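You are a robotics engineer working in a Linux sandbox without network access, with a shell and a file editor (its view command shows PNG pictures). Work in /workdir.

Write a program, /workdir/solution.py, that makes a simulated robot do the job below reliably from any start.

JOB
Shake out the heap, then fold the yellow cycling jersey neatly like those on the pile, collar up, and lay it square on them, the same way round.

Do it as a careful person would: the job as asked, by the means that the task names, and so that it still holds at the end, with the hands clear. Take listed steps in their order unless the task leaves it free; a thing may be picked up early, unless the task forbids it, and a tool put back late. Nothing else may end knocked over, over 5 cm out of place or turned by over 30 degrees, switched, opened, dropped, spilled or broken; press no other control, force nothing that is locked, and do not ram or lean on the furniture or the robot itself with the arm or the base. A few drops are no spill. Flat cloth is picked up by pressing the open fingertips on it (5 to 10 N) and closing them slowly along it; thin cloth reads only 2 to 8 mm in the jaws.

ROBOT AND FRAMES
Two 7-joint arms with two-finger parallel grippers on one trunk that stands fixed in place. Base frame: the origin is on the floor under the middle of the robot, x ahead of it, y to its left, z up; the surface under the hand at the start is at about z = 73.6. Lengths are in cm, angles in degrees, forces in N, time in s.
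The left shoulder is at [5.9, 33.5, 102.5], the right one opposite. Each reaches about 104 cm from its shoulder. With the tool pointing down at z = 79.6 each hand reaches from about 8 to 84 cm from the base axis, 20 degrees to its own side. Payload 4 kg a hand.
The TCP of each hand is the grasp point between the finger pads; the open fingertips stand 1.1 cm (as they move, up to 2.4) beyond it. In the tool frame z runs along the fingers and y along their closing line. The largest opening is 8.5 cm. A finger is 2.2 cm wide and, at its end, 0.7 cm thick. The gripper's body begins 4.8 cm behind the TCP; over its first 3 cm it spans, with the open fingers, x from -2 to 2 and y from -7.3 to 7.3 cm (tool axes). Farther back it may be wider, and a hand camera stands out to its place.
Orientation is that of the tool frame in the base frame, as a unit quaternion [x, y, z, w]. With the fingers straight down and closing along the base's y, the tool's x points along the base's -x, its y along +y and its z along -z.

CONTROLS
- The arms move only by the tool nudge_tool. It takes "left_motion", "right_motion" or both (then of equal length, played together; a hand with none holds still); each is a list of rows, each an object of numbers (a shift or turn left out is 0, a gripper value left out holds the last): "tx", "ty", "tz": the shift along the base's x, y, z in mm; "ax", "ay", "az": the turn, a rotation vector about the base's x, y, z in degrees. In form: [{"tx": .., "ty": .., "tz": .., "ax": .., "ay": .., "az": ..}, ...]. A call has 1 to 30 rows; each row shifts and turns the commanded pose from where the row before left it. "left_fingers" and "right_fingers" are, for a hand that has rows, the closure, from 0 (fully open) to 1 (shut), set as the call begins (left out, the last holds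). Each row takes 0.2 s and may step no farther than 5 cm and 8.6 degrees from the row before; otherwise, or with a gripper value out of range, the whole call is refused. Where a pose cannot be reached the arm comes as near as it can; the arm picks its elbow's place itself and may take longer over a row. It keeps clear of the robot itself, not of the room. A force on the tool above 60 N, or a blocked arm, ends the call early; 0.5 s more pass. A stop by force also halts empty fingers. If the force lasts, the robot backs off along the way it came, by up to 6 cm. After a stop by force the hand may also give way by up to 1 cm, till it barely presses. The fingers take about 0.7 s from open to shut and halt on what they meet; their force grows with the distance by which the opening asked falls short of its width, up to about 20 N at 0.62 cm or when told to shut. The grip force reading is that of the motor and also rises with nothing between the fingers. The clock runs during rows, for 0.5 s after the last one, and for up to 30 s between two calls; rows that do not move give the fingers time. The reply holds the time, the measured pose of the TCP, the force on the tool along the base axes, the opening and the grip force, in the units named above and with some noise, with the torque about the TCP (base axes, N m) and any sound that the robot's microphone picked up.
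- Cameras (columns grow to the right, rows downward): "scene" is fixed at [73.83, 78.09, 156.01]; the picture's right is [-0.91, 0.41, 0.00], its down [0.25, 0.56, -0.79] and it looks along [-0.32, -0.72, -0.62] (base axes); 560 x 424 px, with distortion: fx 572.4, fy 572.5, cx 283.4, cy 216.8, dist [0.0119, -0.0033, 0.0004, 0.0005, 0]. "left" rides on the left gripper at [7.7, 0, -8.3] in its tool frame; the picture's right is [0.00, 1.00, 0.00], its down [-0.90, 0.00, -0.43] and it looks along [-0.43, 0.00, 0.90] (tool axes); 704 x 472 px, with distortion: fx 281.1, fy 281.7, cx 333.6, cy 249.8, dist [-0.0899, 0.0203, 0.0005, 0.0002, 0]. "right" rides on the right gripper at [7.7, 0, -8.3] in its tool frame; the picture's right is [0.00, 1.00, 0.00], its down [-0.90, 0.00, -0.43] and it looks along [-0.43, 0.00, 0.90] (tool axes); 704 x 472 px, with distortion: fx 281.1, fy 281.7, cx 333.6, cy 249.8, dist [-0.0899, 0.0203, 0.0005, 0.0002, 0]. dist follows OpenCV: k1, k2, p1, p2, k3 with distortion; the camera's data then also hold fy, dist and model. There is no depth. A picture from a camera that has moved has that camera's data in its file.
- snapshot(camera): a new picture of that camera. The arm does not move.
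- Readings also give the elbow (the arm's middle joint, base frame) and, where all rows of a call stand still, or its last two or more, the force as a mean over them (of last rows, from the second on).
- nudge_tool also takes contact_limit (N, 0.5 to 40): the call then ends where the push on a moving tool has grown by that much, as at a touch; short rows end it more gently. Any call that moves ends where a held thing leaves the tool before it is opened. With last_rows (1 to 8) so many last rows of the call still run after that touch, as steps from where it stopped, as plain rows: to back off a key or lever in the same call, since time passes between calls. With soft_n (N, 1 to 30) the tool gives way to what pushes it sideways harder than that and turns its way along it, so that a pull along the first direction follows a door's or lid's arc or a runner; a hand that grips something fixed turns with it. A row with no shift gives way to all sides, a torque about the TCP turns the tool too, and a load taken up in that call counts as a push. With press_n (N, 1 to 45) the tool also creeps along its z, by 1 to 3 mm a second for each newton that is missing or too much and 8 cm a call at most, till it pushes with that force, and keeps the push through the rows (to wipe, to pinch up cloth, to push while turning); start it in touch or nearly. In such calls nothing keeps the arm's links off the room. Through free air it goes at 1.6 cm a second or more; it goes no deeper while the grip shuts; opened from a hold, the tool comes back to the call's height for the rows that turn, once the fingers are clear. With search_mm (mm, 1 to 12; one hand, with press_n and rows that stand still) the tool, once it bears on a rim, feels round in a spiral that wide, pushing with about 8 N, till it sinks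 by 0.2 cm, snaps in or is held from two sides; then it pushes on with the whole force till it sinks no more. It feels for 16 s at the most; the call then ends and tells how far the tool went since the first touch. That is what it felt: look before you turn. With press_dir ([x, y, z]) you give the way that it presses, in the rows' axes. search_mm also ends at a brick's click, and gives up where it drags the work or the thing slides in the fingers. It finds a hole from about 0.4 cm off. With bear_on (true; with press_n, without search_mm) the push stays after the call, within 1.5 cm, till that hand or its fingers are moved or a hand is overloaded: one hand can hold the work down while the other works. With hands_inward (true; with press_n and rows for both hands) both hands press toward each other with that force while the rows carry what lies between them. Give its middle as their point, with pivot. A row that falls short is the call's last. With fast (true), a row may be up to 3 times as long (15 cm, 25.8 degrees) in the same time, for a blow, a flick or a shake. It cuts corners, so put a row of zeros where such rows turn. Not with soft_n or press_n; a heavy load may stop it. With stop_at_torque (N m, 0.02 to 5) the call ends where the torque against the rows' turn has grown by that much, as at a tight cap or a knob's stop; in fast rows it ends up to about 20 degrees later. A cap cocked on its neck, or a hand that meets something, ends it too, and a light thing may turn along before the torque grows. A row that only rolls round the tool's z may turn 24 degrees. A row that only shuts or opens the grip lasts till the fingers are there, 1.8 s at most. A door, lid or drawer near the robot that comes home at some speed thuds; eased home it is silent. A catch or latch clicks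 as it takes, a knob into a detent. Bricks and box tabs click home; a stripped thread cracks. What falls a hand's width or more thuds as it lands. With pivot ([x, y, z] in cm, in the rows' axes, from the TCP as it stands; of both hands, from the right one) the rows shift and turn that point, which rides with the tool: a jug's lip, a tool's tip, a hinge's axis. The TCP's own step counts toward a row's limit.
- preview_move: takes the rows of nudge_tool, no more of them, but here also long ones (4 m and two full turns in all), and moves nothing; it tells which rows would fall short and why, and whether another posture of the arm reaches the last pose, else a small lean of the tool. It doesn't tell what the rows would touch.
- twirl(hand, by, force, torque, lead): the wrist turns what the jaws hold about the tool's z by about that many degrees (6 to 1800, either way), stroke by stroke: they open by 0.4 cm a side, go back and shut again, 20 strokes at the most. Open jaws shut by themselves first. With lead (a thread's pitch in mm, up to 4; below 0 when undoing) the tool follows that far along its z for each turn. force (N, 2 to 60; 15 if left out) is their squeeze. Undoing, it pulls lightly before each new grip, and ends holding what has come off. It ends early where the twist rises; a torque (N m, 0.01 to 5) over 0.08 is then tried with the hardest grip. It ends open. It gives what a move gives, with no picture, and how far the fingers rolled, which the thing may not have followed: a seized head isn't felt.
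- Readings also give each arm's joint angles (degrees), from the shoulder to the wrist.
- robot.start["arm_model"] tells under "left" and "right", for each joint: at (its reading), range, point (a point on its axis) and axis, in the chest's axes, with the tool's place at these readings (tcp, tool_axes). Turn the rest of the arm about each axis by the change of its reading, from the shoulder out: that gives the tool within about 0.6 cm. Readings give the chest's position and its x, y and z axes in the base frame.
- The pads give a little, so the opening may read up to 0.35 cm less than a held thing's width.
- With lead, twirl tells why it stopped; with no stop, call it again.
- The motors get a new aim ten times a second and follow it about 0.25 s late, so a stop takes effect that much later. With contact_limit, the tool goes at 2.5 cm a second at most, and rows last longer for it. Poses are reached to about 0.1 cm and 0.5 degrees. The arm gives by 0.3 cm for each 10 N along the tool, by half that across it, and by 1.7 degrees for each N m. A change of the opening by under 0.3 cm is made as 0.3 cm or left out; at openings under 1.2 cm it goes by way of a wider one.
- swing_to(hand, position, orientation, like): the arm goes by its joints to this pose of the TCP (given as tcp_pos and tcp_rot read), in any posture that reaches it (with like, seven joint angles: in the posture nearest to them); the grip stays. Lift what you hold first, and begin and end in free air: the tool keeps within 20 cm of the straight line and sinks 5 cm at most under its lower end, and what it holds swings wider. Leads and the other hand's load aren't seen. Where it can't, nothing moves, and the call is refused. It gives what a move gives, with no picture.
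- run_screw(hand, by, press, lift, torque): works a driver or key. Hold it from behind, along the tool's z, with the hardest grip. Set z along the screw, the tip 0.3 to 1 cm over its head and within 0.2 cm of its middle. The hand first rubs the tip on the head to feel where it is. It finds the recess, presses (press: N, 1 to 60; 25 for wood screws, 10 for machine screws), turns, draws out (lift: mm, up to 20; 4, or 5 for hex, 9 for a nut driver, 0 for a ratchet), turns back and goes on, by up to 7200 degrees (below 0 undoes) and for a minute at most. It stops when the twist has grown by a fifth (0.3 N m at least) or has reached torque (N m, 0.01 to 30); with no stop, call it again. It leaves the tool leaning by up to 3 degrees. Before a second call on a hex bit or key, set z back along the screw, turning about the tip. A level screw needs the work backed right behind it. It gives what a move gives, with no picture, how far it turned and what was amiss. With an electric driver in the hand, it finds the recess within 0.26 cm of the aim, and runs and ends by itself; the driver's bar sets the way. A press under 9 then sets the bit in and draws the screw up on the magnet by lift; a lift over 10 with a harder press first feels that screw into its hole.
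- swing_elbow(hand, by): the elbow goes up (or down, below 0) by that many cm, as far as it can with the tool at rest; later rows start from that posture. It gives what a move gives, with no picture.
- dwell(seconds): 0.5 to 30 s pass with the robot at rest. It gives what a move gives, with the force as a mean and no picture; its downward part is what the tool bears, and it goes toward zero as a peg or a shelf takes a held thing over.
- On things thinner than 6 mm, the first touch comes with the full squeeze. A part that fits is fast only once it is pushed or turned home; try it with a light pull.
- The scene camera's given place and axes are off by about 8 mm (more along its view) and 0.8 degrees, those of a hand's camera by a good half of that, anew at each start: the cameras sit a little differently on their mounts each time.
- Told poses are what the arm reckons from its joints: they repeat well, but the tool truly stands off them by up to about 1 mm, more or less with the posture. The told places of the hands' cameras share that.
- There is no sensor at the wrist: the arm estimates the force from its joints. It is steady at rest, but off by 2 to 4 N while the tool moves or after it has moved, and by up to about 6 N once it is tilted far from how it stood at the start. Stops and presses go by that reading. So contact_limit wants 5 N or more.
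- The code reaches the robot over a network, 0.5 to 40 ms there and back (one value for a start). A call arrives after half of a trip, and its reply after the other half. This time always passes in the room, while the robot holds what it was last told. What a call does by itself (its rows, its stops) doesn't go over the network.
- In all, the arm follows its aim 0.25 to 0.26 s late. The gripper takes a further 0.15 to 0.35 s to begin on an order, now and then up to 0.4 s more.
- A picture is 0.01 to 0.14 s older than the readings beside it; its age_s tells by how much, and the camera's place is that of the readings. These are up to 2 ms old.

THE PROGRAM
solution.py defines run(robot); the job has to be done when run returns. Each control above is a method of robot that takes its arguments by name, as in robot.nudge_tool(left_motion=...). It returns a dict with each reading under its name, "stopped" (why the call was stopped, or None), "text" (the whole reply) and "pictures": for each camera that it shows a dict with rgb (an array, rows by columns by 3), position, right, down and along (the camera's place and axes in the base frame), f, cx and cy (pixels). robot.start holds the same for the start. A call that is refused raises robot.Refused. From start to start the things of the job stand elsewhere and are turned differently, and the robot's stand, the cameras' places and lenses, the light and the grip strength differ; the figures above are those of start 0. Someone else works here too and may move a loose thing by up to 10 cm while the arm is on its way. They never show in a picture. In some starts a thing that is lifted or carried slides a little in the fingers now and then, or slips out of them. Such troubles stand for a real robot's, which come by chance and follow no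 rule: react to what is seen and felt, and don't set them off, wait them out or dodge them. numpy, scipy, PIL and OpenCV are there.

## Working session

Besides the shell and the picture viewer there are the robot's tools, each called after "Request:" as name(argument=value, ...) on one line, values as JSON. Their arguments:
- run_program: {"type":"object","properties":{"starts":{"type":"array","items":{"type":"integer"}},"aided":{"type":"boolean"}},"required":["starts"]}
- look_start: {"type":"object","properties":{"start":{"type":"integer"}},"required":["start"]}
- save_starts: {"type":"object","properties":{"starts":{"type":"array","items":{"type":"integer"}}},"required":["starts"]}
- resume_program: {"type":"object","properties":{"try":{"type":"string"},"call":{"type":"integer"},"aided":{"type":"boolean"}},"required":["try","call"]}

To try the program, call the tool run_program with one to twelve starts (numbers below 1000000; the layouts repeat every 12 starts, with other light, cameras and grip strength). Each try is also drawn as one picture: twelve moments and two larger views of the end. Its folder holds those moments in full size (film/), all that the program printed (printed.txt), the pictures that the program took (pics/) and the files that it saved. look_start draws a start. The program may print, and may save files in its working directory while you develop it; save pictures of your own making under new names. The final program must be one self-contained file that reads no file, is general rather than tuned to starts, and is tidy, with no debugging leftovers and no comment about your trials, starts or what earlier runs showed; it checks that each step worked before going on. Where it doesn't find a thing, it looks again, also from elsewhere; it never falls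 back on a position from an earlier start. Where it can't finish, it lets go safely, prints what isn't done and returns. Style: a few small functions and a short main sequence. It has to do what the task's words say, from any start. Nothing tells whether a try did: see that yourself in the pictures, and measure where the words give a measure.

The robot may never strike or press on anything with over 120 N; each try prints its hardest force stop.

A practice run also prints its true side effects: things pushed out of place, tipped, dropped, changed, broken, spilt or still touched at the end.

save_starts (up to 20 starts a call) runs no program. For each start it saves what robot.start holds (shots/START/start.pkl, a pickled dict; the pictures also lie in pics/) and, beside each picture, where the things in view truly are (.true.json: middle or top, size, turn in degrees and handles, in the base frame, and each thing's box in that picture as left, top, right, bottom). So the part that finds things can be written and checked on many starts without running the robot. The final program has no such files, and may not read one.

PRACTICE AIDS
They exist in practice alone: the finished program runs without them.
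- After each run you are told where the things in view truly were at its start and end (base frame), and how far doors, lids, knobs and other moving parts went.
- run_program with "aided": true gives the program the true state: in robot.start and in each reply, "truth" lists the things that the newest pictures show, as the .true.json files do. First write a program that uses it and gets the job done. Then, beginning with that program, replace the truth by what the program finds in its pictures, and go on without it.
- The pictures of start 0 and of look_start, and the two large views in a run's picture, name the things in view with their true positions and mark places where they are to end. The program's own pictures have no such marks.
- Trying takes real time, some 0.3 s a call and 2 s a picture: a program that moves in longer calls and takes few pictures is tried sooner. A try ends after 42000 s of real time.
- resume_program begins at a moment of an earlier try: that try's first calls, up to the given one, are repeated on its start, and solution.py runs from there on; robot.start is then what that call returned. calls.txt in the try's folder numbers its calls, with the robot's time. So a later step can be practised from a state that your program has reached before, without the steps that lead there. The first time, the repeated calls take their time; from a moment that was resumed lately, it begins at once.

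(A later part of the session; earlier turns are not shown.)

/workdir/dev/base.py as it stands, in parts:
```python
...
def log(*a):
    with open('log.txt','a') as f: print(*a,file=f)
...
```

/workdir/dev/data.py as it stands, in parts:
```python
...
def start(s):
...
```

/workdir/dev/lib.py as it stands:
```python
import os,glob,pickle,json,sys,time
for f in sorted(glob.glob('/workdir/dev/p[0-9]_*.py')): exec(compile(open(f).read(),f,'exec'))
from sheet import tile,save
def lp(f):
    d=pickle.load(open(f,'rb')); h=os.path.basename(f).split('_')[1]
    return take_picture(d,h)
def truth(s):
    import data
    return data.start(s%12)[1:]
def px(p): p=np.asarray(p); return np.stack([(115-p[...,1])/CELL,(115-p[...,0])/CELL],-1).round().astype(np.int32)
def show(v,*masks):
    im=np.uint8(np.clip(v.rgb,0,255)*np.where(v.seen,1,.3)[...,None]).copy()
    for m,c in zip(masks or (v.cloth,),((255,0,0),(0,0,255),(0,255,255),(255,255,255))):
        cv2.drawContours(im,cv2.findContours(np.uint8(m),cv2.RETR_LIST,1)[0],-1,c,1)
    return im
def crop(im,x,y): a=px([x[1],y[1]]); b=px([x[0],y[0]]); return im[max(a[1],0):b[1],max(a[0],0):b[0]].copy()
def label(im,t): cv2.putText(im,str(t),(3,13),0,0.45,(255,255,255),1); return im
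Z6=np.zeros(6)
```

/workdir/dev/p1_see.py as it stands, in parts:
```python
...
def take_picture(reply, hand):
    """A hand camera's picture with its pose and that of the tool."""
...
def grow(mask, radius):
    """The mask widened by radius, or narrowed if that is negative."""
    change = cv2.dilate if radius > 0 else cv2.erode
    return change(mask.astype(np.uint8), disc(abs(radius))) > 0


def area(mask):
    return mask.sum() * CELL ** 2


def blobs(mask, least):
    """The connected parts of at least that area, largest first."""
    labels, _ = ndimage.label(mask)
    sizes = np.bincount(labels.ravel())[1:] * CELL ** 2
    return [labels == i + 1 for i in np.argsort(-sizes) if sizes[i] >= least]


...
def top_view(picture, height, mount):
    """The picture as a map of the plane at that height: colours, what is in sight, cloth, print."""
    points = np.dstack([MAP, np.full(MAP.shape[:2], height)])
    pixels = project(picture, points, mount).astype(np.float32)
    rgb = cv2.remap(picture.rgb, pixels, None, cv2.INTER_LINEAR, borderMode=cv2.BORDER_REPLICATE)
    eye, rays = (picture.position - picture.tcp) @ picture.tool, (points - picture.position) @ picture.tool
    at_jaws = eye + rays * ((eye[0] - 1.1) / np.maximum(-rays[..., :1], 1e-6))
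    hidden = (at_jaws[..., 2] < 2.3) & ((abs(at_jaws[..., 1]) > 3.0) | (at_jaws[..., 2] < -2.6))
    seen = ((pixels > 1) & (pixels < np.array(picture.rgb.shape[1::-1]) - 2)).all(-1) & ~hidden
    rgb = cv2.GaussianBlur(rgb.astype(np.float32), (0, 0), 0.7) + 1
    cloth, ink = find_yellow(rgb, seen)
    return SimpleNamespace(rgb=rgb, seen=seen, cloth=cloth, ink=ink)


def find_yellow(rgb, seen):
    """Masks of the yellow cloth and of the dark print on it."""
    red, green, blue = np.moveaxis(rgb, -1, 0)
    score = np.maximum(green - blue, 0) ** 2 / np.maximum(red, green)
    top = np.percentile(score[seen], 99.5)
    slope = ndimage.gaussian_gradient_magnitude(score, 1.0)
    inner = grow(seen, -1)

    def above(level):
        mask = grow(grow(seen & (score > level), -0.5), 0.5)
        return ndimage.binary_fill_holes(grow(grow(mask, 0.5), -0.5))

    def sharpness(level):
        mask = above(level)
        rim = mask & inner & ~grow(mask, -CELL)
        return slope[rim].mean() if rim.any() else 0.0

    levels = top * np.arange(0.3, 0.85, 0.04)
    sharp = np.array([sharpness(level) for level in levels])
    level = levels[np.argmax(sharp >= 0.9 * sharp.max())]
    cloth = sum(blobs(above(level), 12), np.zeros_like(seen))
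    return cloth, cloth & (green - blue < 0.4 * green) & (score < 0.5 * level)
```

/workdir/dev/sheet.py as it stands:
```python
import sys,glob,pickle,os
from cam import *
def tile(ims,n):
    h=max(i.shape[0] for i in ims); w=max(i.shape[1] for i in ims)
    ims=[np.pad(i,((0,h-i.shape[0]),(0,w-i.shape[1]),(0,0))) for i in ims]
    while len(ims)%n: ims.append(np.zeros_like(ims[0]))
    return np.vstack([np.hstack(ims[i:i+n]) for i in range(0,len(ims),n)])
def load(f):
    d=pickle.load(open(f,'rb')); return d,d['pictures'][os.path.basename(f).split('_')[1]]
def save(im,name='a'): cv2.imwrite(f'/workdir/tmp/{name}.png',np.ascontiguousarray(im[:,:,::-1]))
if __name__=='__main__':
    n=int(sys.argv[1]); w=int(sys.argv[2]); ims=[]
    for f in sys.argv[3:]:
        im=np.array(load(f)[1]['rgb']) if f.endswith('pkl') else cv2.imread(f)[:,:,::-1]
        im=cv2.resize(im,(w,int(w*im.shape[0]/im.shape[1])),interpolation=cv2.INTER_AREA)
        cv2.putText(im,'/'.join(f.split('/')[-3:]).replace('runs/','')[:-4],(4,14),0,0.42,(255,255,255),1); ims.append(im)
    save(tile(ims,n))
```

View /workdir/tmp/a.png

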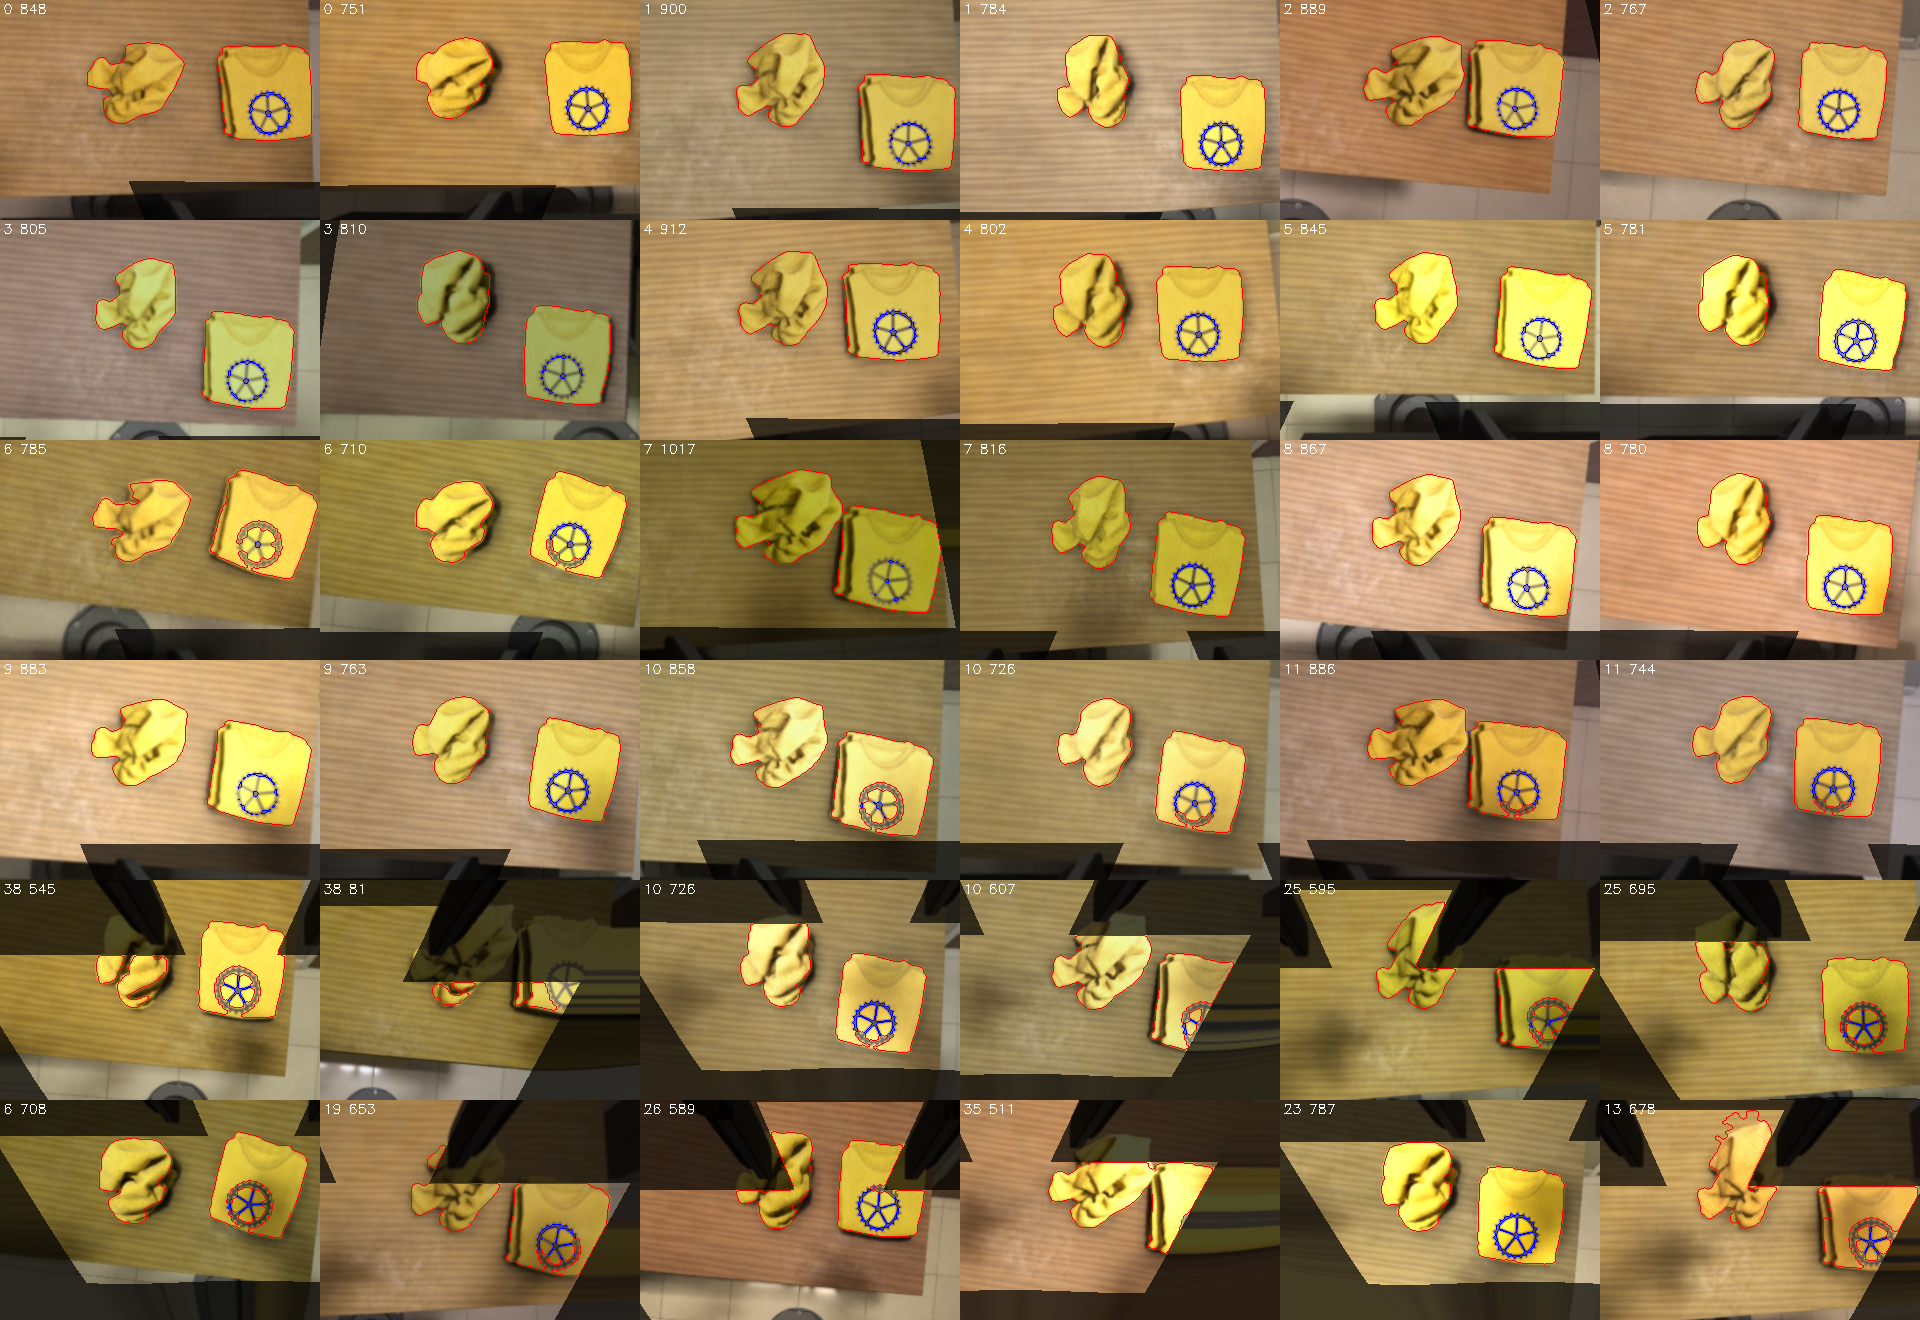

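```bash
cd /workdir/dev && python3 - <<'EOF'
s=open('p1_see.py').read()
s=s[:s.index('def find_yellow')]+'''def spread_over(values, mask, width):
    """The values inside the mask, smoothed and continued over the whole map."""
    weighted = np.dstack([values * mask[..., None], mask]).astype(np.float32)
    small = cv2.resize(weighted, None, fx=CELL, fy=CELL, interpolation=cv2.INTER_AREA)
    small = sum(cv2.GaussianBlur(small, (0, 0), width * 3 ** i) * 0.02 ** i for i in range(3))
    return cv2.resize(small[..., :-1] / (small[..., -1:] + 1e-12), mask.shape[::-1])


def solid(mask):
    """The mask without gaps, holes and specks."""
    mask = sum(blobs(mask, 3), np.zeros_like(mask))
    mask = ndimage.binary_fill_holes(grow(grow(mask, 0.5), -0.5))
    return sum(blobs(grow(grow(mask, -0.5), 0.5), 12), np.zeros_like(mask))


def brightest_yellow(rgb, seen):
    """The strongly yellow parts, cut at the level that gives them the sharpest rim."""
    red, green, blue = np.moveaxis(rgb, -1, 0)
    score = np.maximum(green - blue, 0) ** 2 / np.maximum(red, green)
    slope, inner = ndimage.gaussian_gradient_magnitude(score, 1.0), grow(seen, -1)
    masks = [solid(seen & (score > level)) for level in np.percentile(score[seen], 99.5) * np.arange(0.3, 0.85, 0.05)]
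    rims = [mask & inner & ~grow(mask, -CELL) for mask in masks]
    sharp = np.array([slope[rim].sum() / (rim.sum() + 1) for rim in rims])
    return masks[np.argmax(sharp >= 0.9 * sharp.max())]


def find_yellow(rgb, seen):
    """Masks of the cloth, of the grey print on it and of the table round it."""
    red, green, blue = np.moveaxis(rgb, -1, 0)
    colour = np.dstack([1 - blue / green, green / red, np.log(green)])
    sure = cloth = brightest_yellow(rgb, seen)
    ink = table = np.zeros_like(seen)
    for _ in range(2):
        clear = seen & ~grow(cloth, 1.5)
        around = clear & (ndimage.distance_transform_edt(~cloth) * CELL < 8)
        if not grow(cloth, -1).any() or not around.any():
            break
        table = clear & (abs(colour - np.median(colour[around], 0)) < [0.2, 0.1, 0.8]).all(-1)
        change = colour - spread_over(colour, table, 3)
        table &= (abs(change) < [0.1, 0.06, 0.6]).all(-1)
        change = colour - spread_over(colour, table, 3)
        ink = seen & grow(grow(cloth, 1.5), -1.5) & (colour[..., 0] < 0.7 * np.median(colour[cloth][:, 0]))
        inside, outside = change[grow(cloth & ~ink, -0.5)], change[around & table]
        gap = inside.mean(0) - outside.mean(0)
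        weights = np.linalg.solve(np.cov(inside.T) + np.cov(outside.T) + np.diag([2e-4, 4e-4, 2e-2]), gap)
        likeness = (change - outside.mean(0)) @ weights / (gap @ weights)
        cloth = solid(seen & grow(sure, 6) & ((likeness > 0.5) | (ink & grow(grow(cloth, 2), -3))))
        cloth = ndimage.binary_propagation(cloth & sure, mask=cloth)
    return cloth, ink & cloth, table


'''
s=s.replace("cloth, ink = find_yellow","cloth, ink, table = find_yellow").replace("ink=ink)","ink=ink, table=table)")
open('p1_see.py','w').write(s)
EOF
cat > t_seg.py <<'EOF'
from lib import *
ims=[]
for s in (0,3,4,6,7,10):
    pile,heap,zt=truth(s); x,y,_=heap['centre']
    for f in sorted(glob.glob(f'../runs/006_start{s}/snap00[18]*')):
        t=time.time(); v=top_view(lp(f),zt+2,Z6); t=time.time()-t
        ims.append(label(crop(show(v,v.cloth,v.ink),(x-35,x+20),(y-45,y+35)),f'{s} {area(v.cloth):.0f}'))
for s,h in ((38,'right'),(38,'left'),(10,'right'),(10,'left'),(25,'left'),(25,'right'),(6,'right'),(19,'left'),(26,'right'),(35,'left'),(23,'right'),(13,'left')):
    pile,heap,zt=truth(s); x,y,_=heap['centre']
    v=top_view(take_picture(pickle.load(open(f'../shots/{s}/start.pkl','rb')),h),zt+2,Z6)
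    ims.append(label(crop(show(v,v.cloth,v.ink),(x-35,x+20),(y-45,y+35)),f'{s} {area(v.cloth):.0f}'))
print(t)
save(tile(ims,6))
EOF
python3 t_seg.py
```

```text
0.2678864002227783
```

View /workdir/tmp/a.png

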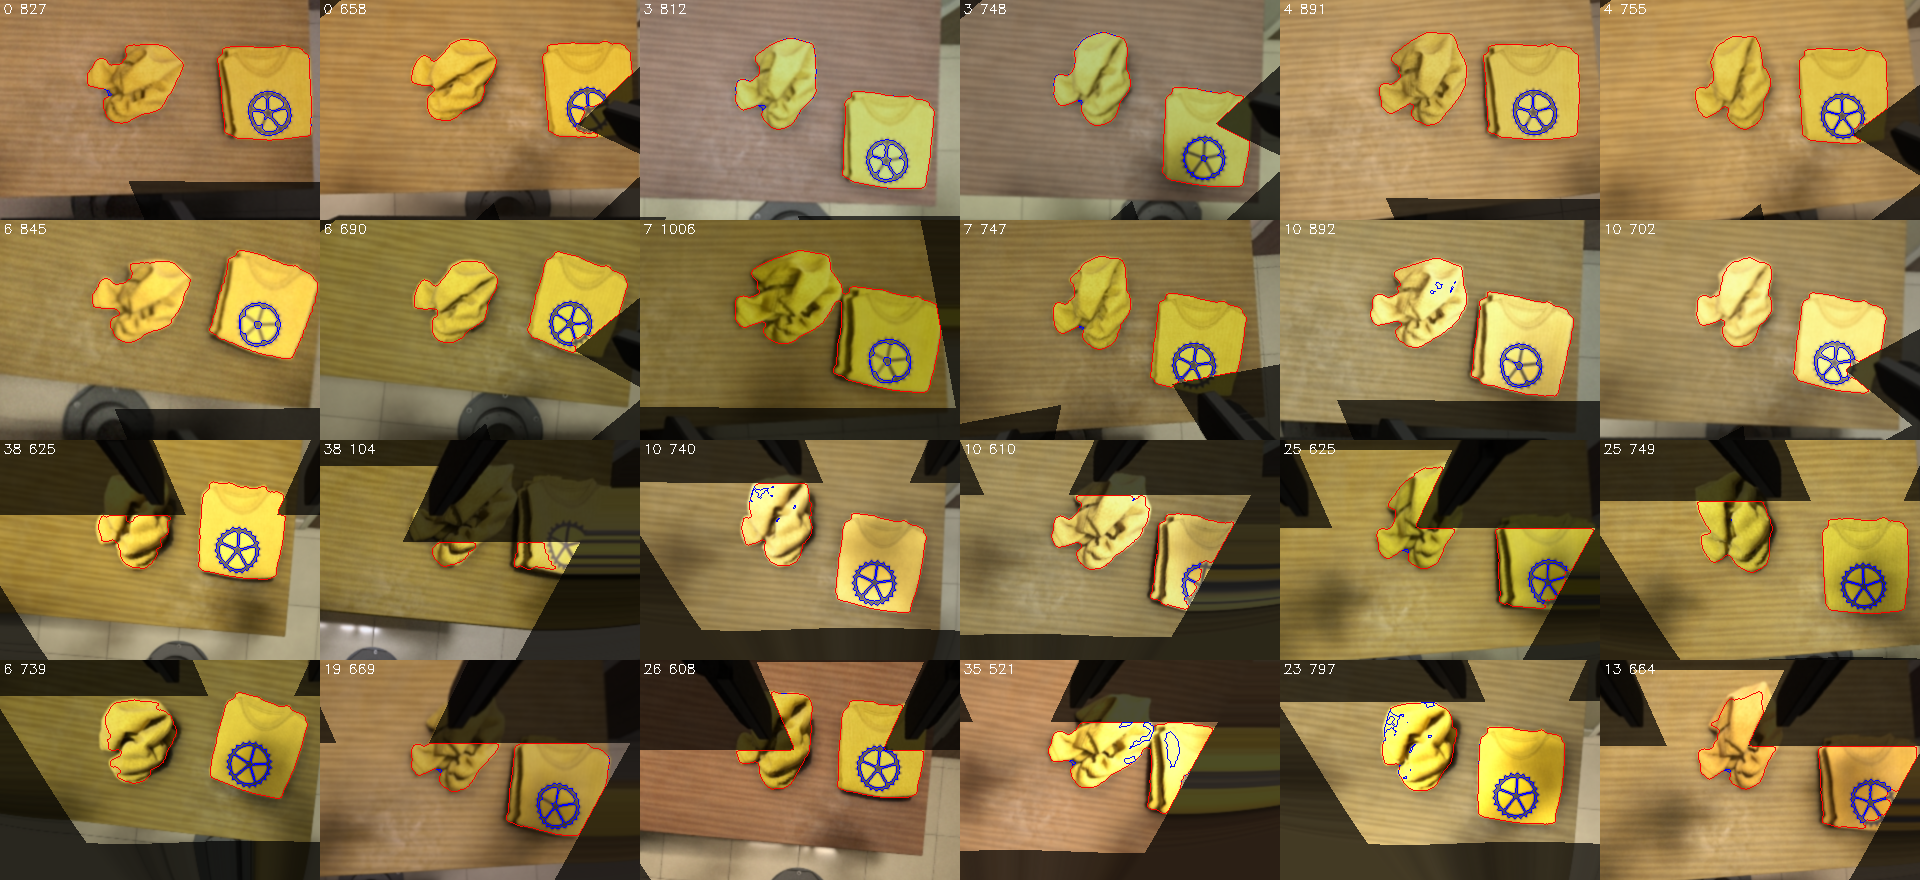

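```bash
cd /workdir/dev && ls && python3 - <<'EOF'
s=open('p1_see.py').read()
s=s.replace("""        ink = seen & grow(grow(cloth, 1.5), -1.5) & (colour[..., 0] < 0.7 * np.median(colour[cloth][:, 0]))
""","""        usual = np.median(colour[cloth], 0)
        ink = seen & grow(grow(cloth, 2), -3) & (colour[..., 0] < 0.7 * usual[0]) & (colour[..., 2] < usual[2] - 0.1)
""")
s=s.replace("""        cloth = solid(seen & grow(sure, 6) & ((likeness > 0.5) | (ink & grow(grow(cloth, 2), -3))))
""","""        glare = (change[..., 2] > max(0.3, 0.7 * gap[2])) & (change[..., 0] > -0.05) & (green - blue > 50)
        cloth = solid(seen & grow(sure, 6) & ((likeness > 0.5) | ink | glare))
""")
open('p1_see.py','w').write(s)
EOF
cat > t_seg.py <<'EOF'
from lib import *
ims=[]
for s,h in ((38,'right'),(10,'right'),(6,'right'),(35,'left'),(23,'right'),(13,'left')):
    pile,heap,zt=truth(s); x,y,_=heap['centre']
    v=top_view(take_picture(pickle.load(open(f'../shots/{s}/start.pkl','rb')),h),zt+2,Z6)
    ims.append(label(crop(show(v,v.cloth,v.ink),(x-25,x+20),(y-45,y+25)),f'{s} {area(v.cloth):.0f}'))
a=tile(ims,6); ims=[]
for s in (2,3,6,7):
    pile,heap,zt=truth(s)
    for f in sorted(glob.glob(f'../runs/006_start{s}/snap00[12]*')):
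        v=top_view(lp(f),zt,Z6); ims.append(cv2.resize(show(v,v.cloth,v.table),None,fx=.525,fy=.525,interpolation=cv2.INTER_AREA))
save(np.vstack([a,tile(ims,4)]))
EOF
python3 t_seg.py
```

```text
base.py
cam.py
data.py
e1.py
e2.py
e3.py
lib.py
p0_head.py
p1_see.py
sheet.py
t_seg.py
```

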